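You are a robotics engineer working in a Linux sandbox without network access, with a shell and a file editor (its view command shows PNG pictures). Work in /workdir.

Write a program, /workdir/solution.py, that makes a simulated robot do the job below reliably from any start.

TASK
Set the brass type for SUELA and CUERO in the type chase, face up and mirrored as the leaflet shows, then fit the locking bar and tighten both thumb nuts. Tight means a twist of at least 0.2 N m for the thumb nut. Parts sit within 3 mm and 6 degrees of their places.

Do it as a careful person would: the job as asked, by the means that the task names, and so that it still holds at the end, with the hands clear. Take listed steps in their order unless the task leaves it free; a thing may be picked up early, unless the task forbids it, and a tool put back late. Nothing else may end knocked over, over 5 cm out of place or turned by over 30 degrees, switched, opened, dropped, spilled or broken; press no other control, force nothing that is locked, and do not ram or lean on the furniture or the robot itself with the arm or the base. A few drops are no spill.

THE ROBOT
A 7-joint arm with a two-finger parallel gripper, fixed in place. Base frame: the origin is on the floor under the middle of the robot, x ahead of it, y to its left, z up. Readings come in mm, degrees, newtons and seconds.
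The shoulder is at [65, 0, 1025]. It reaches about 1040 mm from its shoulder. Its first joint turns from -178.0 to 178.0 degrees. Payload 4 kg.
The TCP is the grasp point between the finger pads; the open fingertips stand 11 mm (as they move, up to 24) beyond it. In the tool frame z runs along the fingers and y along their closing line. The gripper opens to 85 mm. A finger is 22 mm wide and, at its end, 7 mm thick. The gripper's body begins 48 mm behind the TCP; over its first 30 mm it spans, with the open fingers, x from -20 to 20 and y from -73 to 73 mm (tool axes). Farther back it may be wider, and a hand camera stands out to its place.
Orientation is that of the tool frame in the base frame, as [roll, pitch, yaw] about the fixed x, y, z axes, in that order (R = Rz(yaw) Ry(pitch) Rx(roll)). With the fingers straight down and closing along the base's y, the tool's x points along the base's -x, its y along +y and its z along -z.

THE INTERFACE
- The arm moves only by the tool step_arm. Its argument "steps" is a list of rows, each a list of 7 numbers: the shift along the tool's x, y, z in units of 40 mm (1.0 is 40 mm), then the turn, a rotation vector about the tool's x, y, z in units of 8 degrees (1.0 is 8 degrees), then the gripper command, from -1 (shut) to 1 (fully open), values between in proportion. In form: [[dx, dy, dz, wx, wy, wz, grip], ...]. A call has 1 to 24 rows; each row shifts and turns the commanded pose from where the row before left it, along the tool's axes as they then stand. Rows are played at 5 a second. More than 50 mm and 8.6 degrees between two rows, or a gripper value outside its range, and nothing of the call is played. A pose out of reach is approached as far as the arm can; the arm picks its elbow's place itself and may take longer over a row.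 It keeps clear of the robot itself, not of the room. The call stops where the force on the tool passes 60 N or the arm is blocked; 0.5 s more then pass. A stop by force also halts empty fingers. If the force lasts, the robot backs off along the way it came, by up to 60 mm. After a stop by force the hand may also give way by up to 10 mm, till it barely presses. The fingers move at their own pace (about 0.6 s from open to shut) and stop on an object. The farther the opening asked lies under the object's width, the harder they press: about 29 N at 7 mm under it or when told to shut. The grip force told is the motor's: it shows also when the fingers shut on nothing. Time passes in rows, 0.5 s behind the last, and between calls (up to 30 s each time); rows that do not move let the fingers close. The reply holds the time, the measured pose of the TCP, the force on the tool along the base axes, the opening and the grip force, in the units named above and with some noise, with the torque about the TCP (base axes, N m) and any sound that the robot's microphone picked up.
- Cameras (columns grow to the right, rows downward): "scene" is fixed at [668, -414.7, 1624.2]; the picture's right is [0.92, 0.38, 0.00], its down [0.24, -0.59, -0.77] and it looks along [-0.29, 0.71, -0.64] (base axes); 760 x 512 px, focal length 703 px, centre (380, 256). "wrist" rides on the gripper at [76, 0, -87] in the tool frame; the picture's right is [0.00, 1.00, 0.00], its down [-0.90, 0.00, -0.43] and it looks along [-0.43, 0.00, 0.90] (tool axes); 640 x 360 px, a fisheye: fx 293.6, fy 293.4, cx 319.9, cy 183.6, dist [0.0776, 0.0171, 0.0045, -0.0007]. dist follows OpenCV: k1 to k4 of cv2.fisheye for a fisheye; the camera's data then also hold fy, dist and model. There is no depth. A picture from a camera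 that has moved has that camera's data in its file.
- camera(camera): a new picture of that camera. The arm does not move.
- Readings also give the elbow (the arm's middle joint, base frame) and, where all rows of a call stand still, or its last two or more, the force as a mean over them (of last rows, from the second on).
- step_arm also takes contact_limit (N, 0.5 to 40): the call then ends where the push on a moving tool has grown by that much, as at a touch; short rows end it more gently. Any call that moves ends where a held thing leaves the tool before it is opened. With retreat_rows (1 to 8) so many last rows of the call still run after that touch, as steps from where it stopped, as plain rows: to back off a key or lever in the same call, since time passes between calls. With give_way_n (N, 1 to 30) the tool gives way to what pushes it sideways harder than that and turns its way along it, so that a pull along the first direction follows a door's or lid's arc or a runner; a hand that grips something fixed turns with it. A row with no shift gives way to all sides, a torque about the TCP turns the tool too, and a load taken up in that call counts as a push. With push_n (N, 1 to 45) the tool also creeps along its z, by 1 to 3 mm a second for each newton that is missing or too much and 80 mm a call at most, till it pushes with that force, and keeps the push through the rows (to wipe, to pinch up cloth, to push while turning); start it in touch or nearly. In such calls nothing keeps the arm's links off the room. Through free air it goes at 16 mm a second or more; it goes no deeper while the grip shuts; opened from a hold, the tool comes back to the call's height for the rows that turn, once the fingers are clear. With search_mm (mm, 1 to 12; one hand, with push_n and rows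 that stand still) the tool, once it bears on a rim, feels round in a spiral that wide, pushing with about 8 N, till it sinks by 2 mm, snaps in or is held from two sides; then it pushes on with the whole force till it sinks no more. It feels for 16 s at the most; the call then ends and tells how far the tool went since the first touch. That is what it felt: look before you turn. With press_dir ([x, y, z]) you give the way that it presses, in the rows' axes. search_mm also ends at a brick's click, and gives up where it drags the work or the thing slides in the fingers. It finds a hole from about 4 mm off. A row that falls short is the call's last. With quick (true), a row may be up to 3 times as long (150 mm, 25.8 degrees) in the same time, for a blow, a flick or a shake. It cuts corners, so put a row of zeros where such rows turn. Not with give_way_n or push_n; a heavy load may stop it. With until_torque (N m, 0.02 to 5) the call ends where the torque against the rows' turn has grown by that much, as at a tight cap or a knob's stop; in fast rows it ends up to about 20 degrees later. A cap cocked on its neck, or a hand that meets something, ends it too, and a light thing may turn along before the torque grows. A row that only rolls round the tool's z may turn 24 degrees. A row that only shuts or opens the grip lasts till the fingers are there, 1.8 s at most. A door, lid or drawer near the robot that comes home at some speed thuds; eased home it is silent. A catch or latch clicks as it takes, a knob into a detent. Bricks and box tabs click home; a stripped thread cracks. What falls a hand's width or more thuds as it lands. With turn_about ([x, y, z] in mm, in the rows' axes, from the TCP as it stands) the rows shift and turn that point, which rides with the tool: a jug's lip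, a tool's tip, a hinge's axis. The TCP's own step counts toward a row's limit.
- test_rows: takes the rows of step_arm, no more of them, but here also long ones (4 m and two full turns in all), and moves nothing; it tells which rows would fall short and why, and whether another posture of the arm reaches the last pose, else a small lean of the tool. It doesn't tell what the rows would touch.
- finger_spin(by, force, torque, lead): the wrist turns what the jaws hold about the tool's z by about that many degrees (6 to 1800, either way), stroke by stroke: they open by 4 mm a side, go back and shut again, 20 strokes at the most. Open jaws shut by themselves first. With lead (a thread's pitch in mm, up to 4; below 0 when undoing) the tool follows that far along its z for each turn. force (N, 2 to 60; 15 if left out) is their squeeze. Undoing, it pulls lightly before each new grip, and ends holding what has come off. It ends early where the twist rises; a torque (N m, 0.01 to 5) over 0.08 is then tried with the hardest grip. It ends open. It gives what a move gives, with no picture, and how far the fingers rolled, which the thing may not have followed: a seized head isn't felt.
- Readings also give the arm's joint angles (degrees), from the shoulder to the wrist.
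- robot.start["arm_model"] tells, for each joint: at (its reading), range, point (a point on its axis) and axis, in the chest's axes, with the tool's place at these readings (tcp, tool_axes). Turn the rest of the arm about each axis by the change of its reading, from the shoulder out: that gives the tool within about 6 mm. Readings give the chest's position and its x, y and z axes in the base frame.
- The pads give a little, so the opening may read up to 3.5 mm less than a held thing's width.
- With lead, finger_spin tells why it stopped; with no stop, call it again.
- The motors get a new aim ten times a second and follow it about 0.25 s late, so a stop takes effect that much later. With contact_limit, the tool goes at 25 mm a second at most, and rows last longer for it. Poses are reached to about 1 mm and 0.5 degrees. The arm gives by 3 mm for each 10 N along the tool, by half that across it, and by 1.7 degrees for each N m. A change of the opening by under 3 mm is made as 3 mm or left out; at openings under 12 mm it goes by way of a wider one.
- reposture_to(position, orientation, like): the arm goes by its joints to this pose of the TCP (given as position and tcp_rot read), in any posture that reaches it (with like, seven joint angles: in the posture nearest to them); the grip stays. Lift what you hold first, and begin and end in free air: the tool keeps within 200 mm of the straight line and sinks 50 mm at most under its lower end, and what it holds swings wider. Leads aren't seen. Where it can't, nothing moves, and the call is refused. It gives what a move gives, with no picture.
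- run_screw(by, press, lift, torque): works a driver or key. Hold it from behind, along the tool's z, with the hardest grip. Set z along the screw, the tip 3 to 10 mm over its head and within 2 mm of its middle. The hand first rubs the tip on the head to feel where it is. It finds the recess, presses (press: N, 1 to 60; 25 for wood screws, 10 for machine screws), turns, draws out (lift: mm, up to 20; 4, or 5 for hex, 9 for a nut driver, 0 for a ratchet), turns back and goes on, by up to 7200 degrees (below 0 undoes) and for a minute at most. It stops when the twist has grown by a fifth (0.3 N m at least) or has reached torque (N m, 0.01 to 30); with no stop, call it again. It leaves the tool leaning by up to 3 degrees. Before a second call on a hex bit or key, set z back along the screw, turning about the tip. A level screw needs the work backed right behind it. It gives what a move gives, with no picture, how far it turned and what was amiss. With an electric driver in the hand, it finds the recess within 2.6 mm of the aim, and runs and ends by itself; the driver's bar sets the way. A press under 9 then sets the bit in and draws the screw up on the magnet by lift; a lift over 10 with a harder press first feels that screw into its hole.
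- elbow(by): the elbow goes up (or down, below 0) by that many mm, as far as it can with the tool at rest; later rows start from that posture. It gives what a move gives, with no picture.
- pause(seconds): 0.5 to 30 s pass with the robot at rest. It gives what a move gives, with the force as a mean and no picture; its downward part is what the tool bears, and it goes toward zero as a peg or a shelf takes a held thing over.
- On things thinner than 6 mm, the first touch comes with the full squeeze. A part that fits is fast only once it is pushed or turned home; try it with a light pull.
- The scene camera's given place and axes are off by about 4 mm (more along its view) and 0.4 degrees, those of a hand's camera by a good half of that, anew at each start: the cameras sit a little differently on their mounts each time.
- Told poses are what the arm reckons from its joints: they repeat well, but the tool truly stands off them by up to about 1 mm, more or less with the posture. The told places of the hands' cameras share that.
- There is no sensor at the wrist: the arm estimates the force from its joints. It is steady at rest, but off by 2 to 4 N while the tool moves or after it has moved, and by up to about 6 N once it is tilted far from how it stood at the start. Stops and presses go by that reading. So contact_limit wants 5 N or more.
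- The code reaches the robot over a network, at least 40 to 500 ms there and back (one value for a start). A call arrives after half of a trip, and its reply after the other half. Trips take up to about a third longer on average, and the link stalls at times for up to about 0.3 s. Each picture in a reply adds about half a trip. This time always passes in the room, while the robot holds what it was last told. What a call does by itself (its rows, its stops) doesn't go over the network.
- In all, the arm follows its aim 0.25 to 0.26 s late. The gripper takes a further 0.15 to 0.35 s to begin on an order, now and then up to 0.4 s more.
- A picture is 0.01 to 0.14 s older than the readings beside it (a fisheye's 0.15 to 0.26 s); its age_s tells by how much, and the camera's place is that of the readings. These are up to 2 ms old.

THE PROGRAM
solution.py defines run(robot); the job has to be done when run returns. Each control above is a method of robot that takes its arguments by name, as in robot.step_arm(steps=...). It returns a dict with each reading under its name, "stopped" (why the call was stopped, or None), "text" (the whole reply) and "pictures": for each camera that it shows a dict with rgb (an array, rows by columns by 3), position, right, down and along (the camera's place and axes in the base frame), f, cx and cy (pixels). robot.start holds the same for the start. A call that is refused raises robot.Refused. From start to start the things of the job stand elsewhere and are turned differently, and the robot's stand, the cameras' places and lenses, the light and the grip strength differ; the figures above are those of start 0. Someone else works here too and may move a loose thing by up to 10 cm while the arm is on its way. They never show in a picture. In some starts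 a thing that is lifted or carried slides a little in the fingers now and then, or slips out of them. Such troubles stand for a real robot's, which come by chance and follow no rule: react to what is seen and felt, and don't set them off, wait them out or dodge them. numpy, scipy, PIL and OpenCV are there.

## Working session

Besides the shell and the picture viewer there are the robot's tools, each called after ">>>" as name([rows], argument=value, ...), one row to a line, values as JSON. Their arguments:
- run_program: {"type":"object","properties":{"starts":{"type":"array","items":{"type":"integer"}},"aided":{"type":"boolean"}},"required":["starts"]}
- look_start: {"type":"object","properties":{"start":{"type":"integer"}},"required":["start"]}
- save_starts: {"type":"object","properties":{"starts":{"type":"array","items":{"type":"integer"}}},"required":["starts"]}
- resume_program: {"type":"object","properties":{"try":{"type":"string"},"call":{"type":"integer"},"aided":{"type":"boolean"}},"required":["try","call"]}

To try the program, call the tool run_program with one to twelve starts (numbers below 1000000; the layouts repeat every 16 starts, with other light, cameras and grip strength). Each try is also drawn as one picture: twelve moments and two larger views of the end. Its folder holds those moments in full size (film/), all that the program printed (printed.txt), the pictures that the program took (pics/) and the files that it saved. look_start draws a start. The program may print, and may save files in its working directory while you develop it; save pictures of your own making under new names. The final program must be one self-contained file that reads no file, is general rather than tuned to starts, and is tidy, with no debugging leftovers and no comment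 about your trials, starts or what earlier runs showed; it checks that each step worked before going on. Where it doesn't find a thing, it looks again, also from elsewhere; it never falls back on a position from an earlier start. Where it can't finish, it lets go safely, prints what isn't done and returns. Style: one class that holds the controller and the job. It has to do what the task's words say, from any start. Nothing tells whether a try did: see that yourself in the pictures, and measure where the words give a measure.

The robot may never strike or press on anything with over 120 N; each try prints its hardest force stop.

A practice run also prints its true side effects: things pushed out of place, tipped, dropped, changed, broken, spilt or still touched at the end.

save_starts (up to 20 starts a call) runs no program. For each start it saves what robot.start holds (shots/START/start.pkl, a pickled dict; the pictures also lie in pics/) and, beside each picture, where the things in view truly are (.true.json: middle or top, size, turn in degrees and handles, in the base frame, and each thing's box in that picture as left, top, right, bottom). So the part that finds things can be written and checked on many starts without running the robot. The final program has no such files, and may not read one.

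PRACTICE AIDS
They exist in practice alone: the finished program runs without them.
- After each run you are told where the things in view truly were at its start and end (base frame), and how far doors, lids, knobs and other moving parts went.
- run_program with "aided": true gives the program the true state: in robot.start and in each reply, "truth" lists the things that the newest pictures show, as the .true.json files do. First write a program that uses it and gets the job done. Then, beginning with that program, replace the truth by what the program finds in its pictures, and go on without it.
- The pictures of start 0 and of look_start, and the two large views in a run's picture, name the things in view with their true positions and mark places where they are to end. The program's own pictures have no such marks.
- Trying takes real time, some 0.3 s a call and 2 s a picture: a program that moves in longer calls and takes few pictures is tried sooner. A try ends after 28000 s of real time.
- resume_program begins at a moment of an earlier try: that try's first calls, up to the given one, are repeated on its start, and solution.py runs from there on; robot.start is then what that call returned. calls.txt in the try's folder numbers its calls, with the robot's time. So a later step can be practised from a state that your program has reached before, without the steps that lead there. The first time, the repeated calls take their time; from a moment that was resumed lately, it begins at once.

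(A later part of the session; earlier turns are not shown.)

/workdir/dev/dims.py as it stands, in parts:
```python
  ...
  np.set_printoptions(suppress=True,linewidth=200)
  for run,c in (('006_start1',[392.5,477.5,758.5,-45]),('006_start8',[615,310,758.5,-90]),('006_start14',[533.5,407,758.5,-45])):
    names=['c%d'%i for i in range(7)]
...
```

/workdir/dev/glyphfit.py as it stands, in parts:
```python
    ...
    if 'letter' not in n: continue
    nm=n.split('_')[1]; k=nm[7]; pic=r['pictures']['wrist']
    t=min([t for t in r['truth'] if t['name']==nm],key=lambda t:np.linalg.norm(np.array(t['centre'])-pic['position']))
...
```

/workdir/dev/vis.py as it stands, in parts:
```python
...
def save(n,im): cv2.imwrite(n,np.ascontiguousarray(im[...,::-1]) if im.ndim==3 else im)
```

View /workdir/start0/pics/000_scene.png

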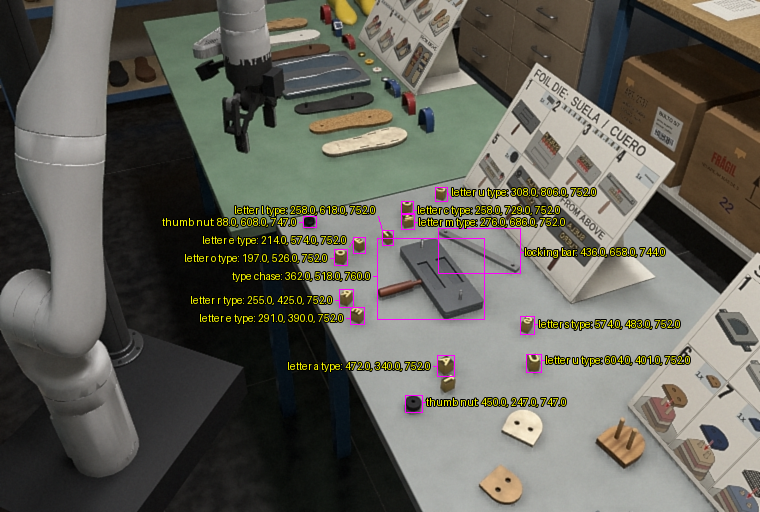

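```bash
cd /workdir; cat > /tmp/a.py <<'E'
import sys; sys.path.insert(0,'dev')
from vis import *
for r in ('006_start1','007_start7','008_start7'):
    L=pickle.load(open(f'runs/{r}/log.pkl','rb')); print(r,[n for n,_ in L])
st=pickle.load(open('shots/0/start.pkl','rb')); print(st['arm_model']); print(st.keys()); print({k:v for k,v in st['pictures']['wrist'].items() if k!='rgb'})
L=pickle.load(open('runs/007_start7/log.pkl','rb'))
ims=[]
for n,r in L[1:]:
    im=r['pictures']['wrist']['rgb'][190:340,240:400]; im=cv2.resize(im,None,fx=2,fy=2,interpolation=cv2.INTER_CUBIC); cv2.putText(im,n,(5,15),0,.5,(255,0,0)); ims.append(im)
ims=ims[-20:]
while len(ims)%5: ims.append(ims[0]*0)
save('dev/v.png',np.vstack([np.hstack(ims[i:i+5]) for i in range(0,len(ims),5)]))
E
python /tmp/a.py; ls runs/007_start7 runs/007_start7/pics | head -30
```

```text
006_start1 ['start', 'sv0', 'sv1', 'sv2', 'c0', 'c1', 'c2', 'c3', 'c4', 'c5', 'c6', '0_letter s type', '1_letter u type', '2_letter e type', '3_letter l type', '4_letter a type', '5_letter c type', '6_letter u type', '7_letter e type', '8_letter r type', '9_letter o type', '10_locking bar', '11_thumb nut', '12_thumb nut', 's']
007_start7 ['start', 'c0', 'c1', 'c2', 'looks', 'helds', 'ins', 'sets', 'looku', 'heldu', 'inu', 'setu', 'lookl', 'heldl', 'inl', 'setl']
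008_start7 ['start', 'bar look', 'off0', 'off1', 'mid0', 'mid1', 'mid2', 'mid3', 'bar set', 'nut0 look', 'nut0 0', 'nut0 1', 'nut0 2', 'nut0 s0', 'nut0 s1', 'nut0 s2', 'nut0 s3', 'nut1 look', 'nut1 0', 'nut1 1', 'nut1 2', 'nut1 s0', 'nut1 s1', 'nut1 s2', 'nut1 s3', 'end']
{'at': [90.65, 24.04, 3.63, 80.01, -1.54, 75.95, 93.05], 'range': [[-175.0, 175.0], [-126.0, 126.0], [-175.0, 175.0], [2.0, 145.0], [-175.0, 175.0], [-117.0, 117.0], [-175.0, 175.0]], 'point': [[60.0, 0.0, -128.4], [65.4, 0.1, 0.0], [70.8, 85.8, 192.1], [63.4, 171.8, 384.1], [67.8, 374.1, 333.5], [73.1, 476.7, 307.9], [72.9, 476.9, 140.5]], 'axis': [[0.0, 0.0, 1.0], [-0.9999, -0.0113, 0.0], [0.0046, -0.4073, -0.9133], [-0.9986, 0.0466, -0.0258], [-0.0515, -0.9689, 0.2419], [-0.9986, 0.0531, 0.0002], [0.0001, -0.001, 1.0]], 'slides': [False, False, False, False, False, False, False], 'tcp': [72.9, 477.0, -1.6], 'tool_axes': [[-1.0, -0.0001, 0.0001], [-0.0001, 1.0, 0.001], [-0.0001, 0.001, -1.0]]}
dict_keys(['stopped', 'text', 't', 'position', 'tcp_rot', 'force', 'wrist_torque', 'opening', 'finger_force', 'joint angles', 'elbow', 'chest position', 'chest axes', 'pictures', 'arm_model'])
{'position': array([  -3.7,  478. , 1109.6]), 'right': array([-1.1e-03,  1.0e+00,  9.0e-04]), 'down': array([9.028e-01, 6.000e-04, 4.301e-01]), 'along': array([ 0.4301,  0.0013, -0.9028]), 'f': 293.6, 'cx': 319.9, 'cy': 183.6, 'fy': 293.4, 'dist': array([ 0.0776,  0.0171,  0.0045, -0.0007]), 'model': 'fisheye', 'age_s': 0.232}
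runs/007_start7:
calls.txt
film
film.png
log.pkl
pics
printed.txt
solution.py

runs/007_start7/pics:
000_scene.json
000_scene.png
000_wrist.json
000_wrist.png
003_wrist.json
003_wrist.png
006_wrist.json
006_wrist.png
011_wrist.json
011_wrist.png
027_wrist.json
027_wrist.png
036_wrist.json
036_wrist.png
039_wrist.json
039_wrist.png
044_wrist.json
044_wrist.png
049_wrist.json
049_wrist.png
```

View /workdir/dev/v.png

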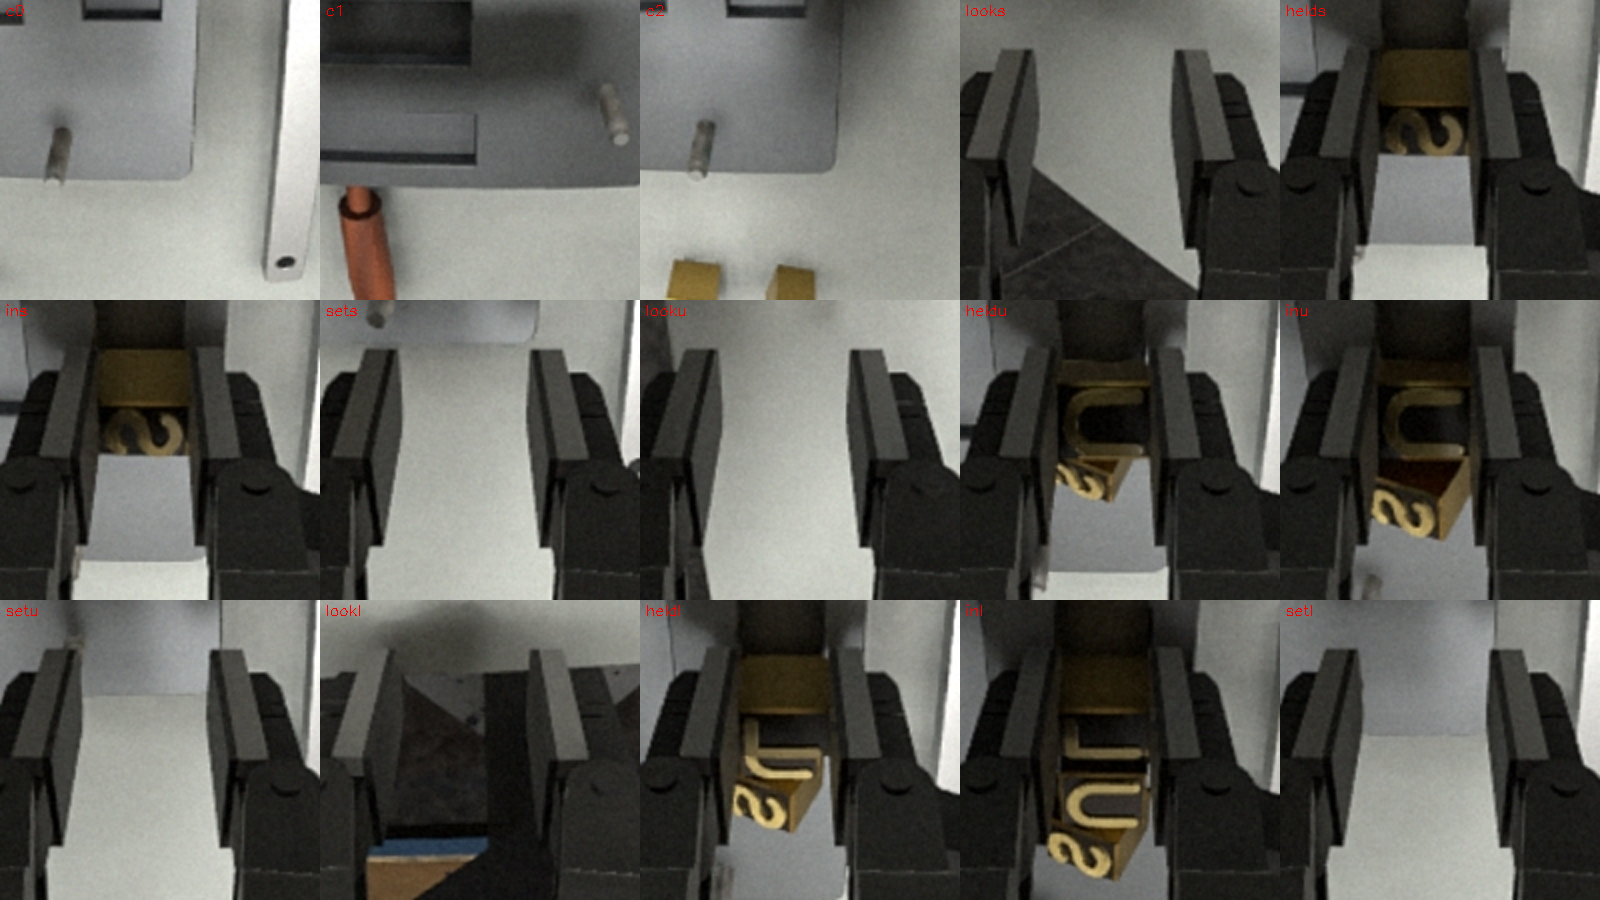

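```bash
cd /workdir; cat > /tmp/a.py <<'E'
import sys; sys.path.insert(0,'dev')
from vis import *
ims=[]
for r in ('006_start1','006_start8','006_start14'):
    D=dict(pickle.load(open(f'runs/{r}/log.pkl','rb')))
    ims.append(np.hstack([D[f'sv{i}']['pictures']['wrist']['rgb'] for i in range(3)]))
    print([ (D[f'sv{i}']['position'],D[f'sv{i}']['tcp_rot'][2]) for i in range(3)])
save('dev/v.png',np.vstack(ims))
ims=[]
for s in range(16):
    st=pickle.load(open(f'shots/{s}/start.pkl','rb')); p=st['pictures']['scene']
    ims.append(cv2.resize(p['rgb'],None,fx=.62,fy=.62,interpolation=cv2.INTER_AREA)); print(s,st['position'],st['tcp_rot'],p['position'],p['along'].round(2),p['f'])
save('dev/v2.png',np.vstack([np.hstack(ims[i:i+4]) for i in range(0,16,4)]))
E
python /tmp/a.py
```

```text
Traceback (most recent call last):
  File "/tmp/a.py", line 7, in <module>
    print([ (D[f'sv{i}']['position'],D[f'sv{i}']['tcp_rot'][2]) for i in range(3)])
             ~~~~~~~~~~~^^^^^^^^^^^^
KeyError: 'position'
```

View /workdir/dev/v.png

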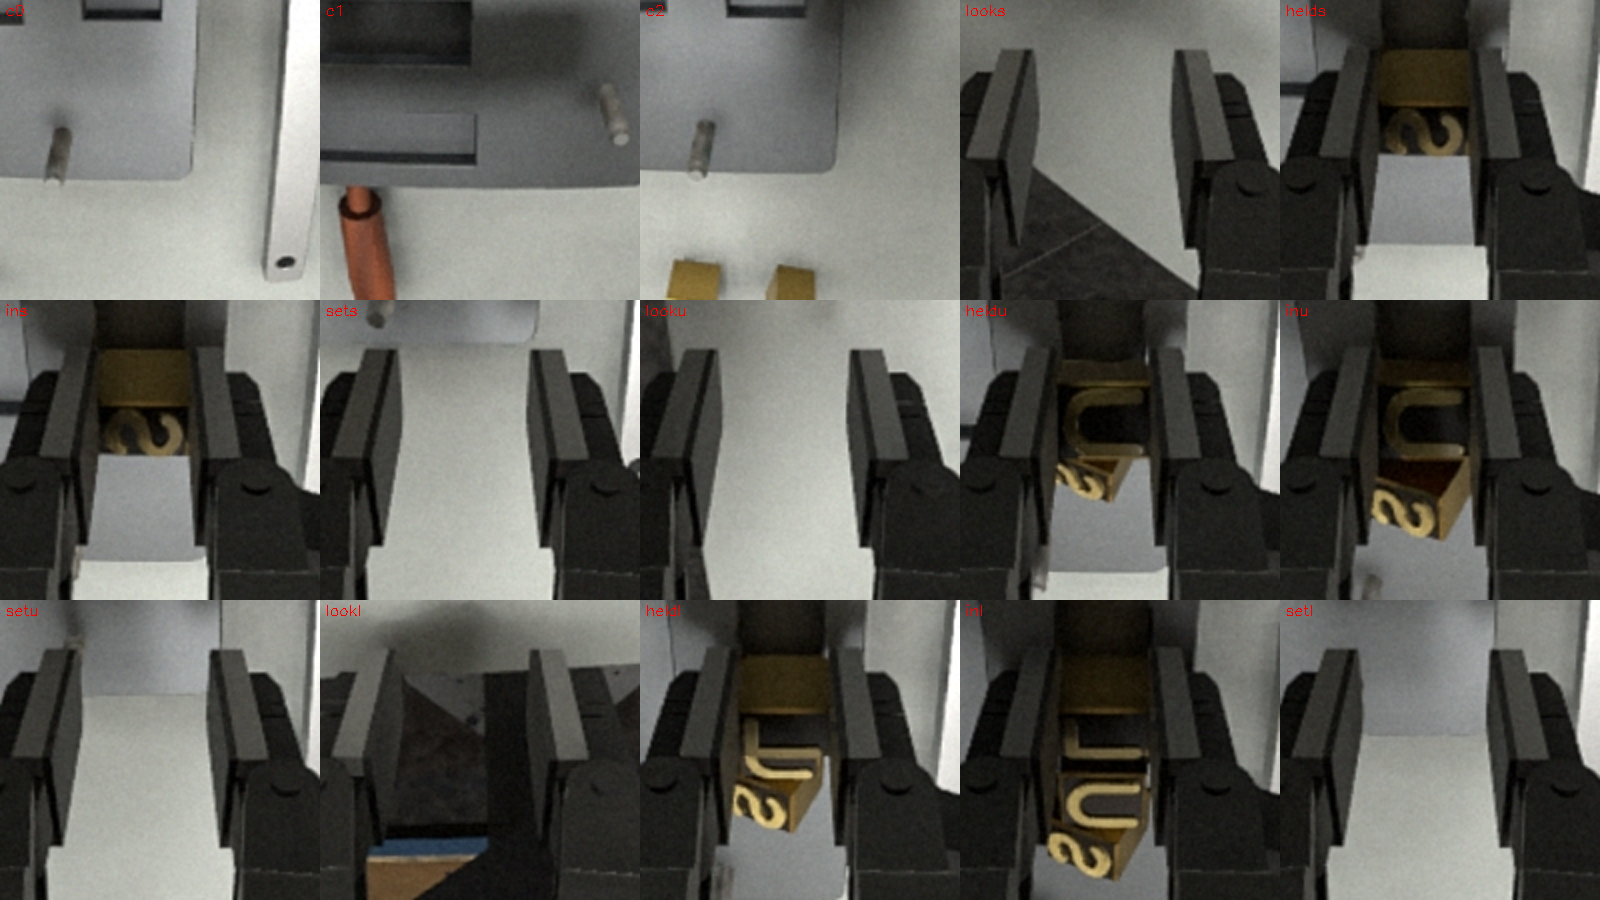

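View /workdir/dev/v2.png

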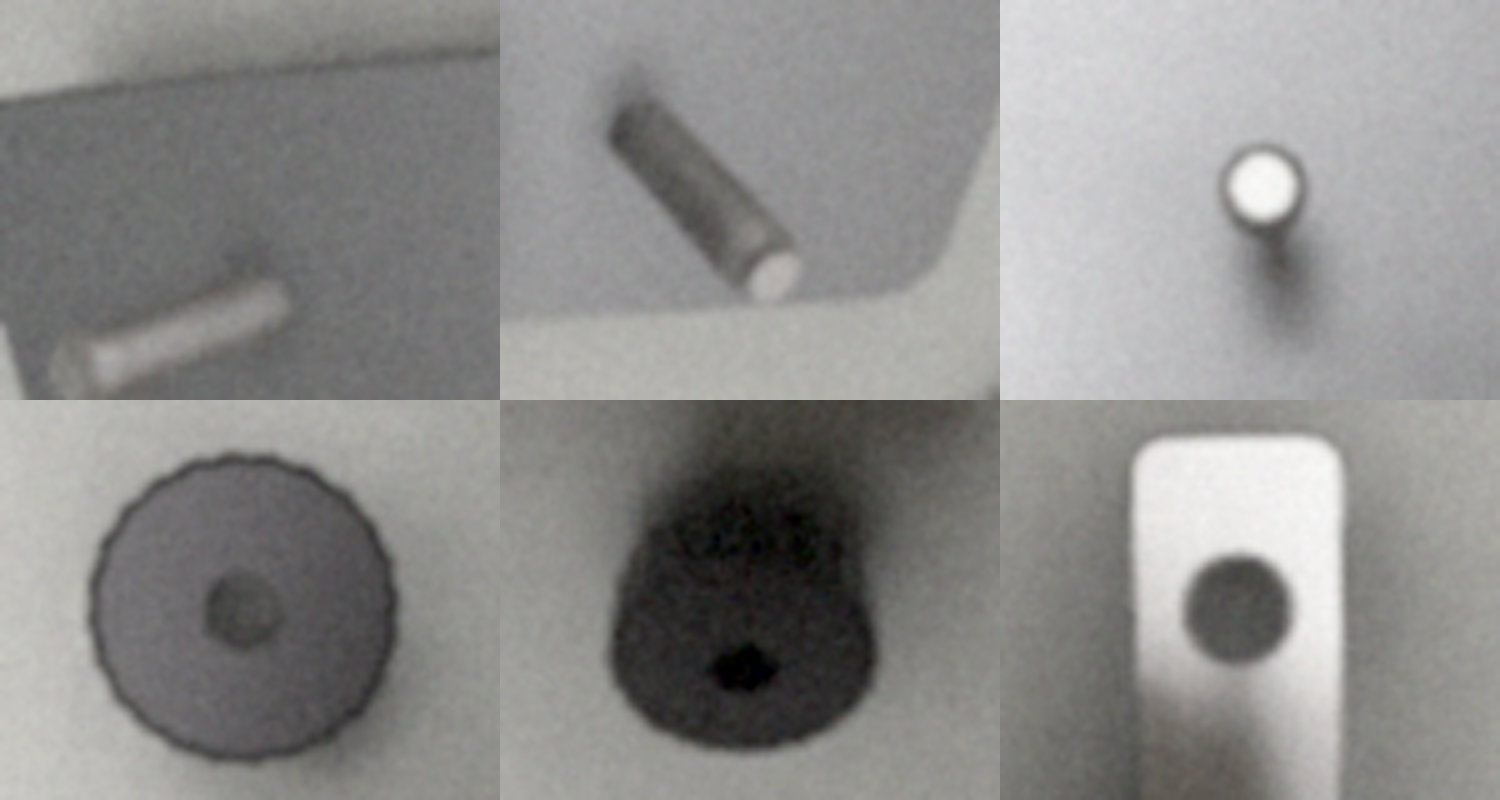

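```bash
cd /workdir; sed -i "s/print(\[ (D\[f'sv{i}'\]\['position'\],D\[f'sv{i}'\]\['tcp_rot'\]\[2\]) for i in range(3)\])/print([ D[f'sv{i}']['pictures']['wrist']['position'] for i in range(3)],D['sv0'].keys())/" /tmp/a.py; python /tmp/a.py
```

```text
[array([ 430. ,  411.7, 1055.6]), array([ 556.2,  283.7, 1056.7]), array([ 287.2,  553.8, 1054.6])] dict_keys(['stopped', 'text', 'taken', 'truth', 'pictures'])
[array([ 596.5,  234.7, 1055.6]), array([ 595.5,   54.6, 1057. ]), array([ 596.8,  435. , 1055.8])] dict_keys(['stopped', 'text', 'taken', 'truth', 'pictures'])
[array([ 572.4,  343.4, 1056.2]), array([ 673.1,  238.3, 1055. ]), array([ 409.8,  501.4, 1054.7])] dict_keys(['stopped', 'text', 'taken', 'truth', 'pictures'])
0 [73.0, 476.9, 1023.1] [179.9, 0.0, 180.0] [ 668.  -414.7 1624.2] [-0.29  0.71 -0.64] 703.4
1 [311.2, 338.4, 1019.0] [-179.9, 0.0, -179.9] [-496.4  710.8 1620.2] [ 0.73 -0.2  -0.65] 703.4
2 [133.4, 439.8, 1011.9] [-180.0, 0.0, -180.0] [ 488.8 -208.4 1587.3] [-0.15  0.64 -0.75] 703.4
3 [285.2, 361.6, 1030.0] [179.9, 0.1, -179.9] [ 647.4 -414.2 1420.7] [-0.2   0.77 -0.6 ] 695.4
4 [502.9, 205.2, 991.1] [-180.0, 0.0, 180.0] [-373.5  467.2 1806.5] [ 0.61 -0.1  -0.79] 703.4
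5 [424.4, 176.4, 1029.9] [180.0, 0.0, -180.0] [-239.8  591.7 1595.6] [ 0.62 -0.23 -0.75] 693.2
6 [443.1, 123.2, 1066.5] [-180.0, 0.0, 180.0] [-305.   716.5 1330.1] [ 0.74 -0.4  -0.55] 653.9
7 [249.3, 357.4, 1040.4] [-180.0, 0.0, 179.9] [-287.5  640.7 1403. ] [ 0.73 -0.33 -0.6 ] 703.4
8 [459.7, -14.6, 1040.0] [-180.0, 0.1, -180.0] [  82.8  975.1 1406.4] [ 0.47 -0.7  -0.54] 703.4
9 [310.0, 355.0, 1039.6] [180.0, 0.0, 180.0] [ 401.3 -257.5 1514.8] [-0.07  0.66 -0.75] 702.8
10 [-59.3, 455.5, 1023.8] [-180.0, 0.1, -180.0] [ 326.  -316.5 1446.3] [-0.03  0.76 -0.65] 646.6
11 [454.5, 209.7, 1009.0] [179.9, 0.0, -180.0] [ -95.4  606.4 1524.6] [ 0.61 -0.24 -0.75] 571.2
12 [193.4, 416.7, 1009.7] [180.0, 0.1, -179.9] [ 545.3 -211.  1526.4] [-0.24  0.67 -0.7 ] 703.4
13 [363.3, 282.5, 1084.1] [-180.0, 0.1, -180.0] [ 550.3 -456.3 1429. ] [-0.24  0.74 -0.63] 703.4
14 [395.1, 278.3, 993.8] [180.0, 0.0, 180.0] [ 780.9 -336.1 1364.6] [-0.37  0.74 -0.57] 703.4
15 [464.7, 79.0, 1078.8] [180.0, 0.0, 180.0] [-269.3  348.6 1405.3] [ 0.8  -0.04 -0.6 ] 703.4
```

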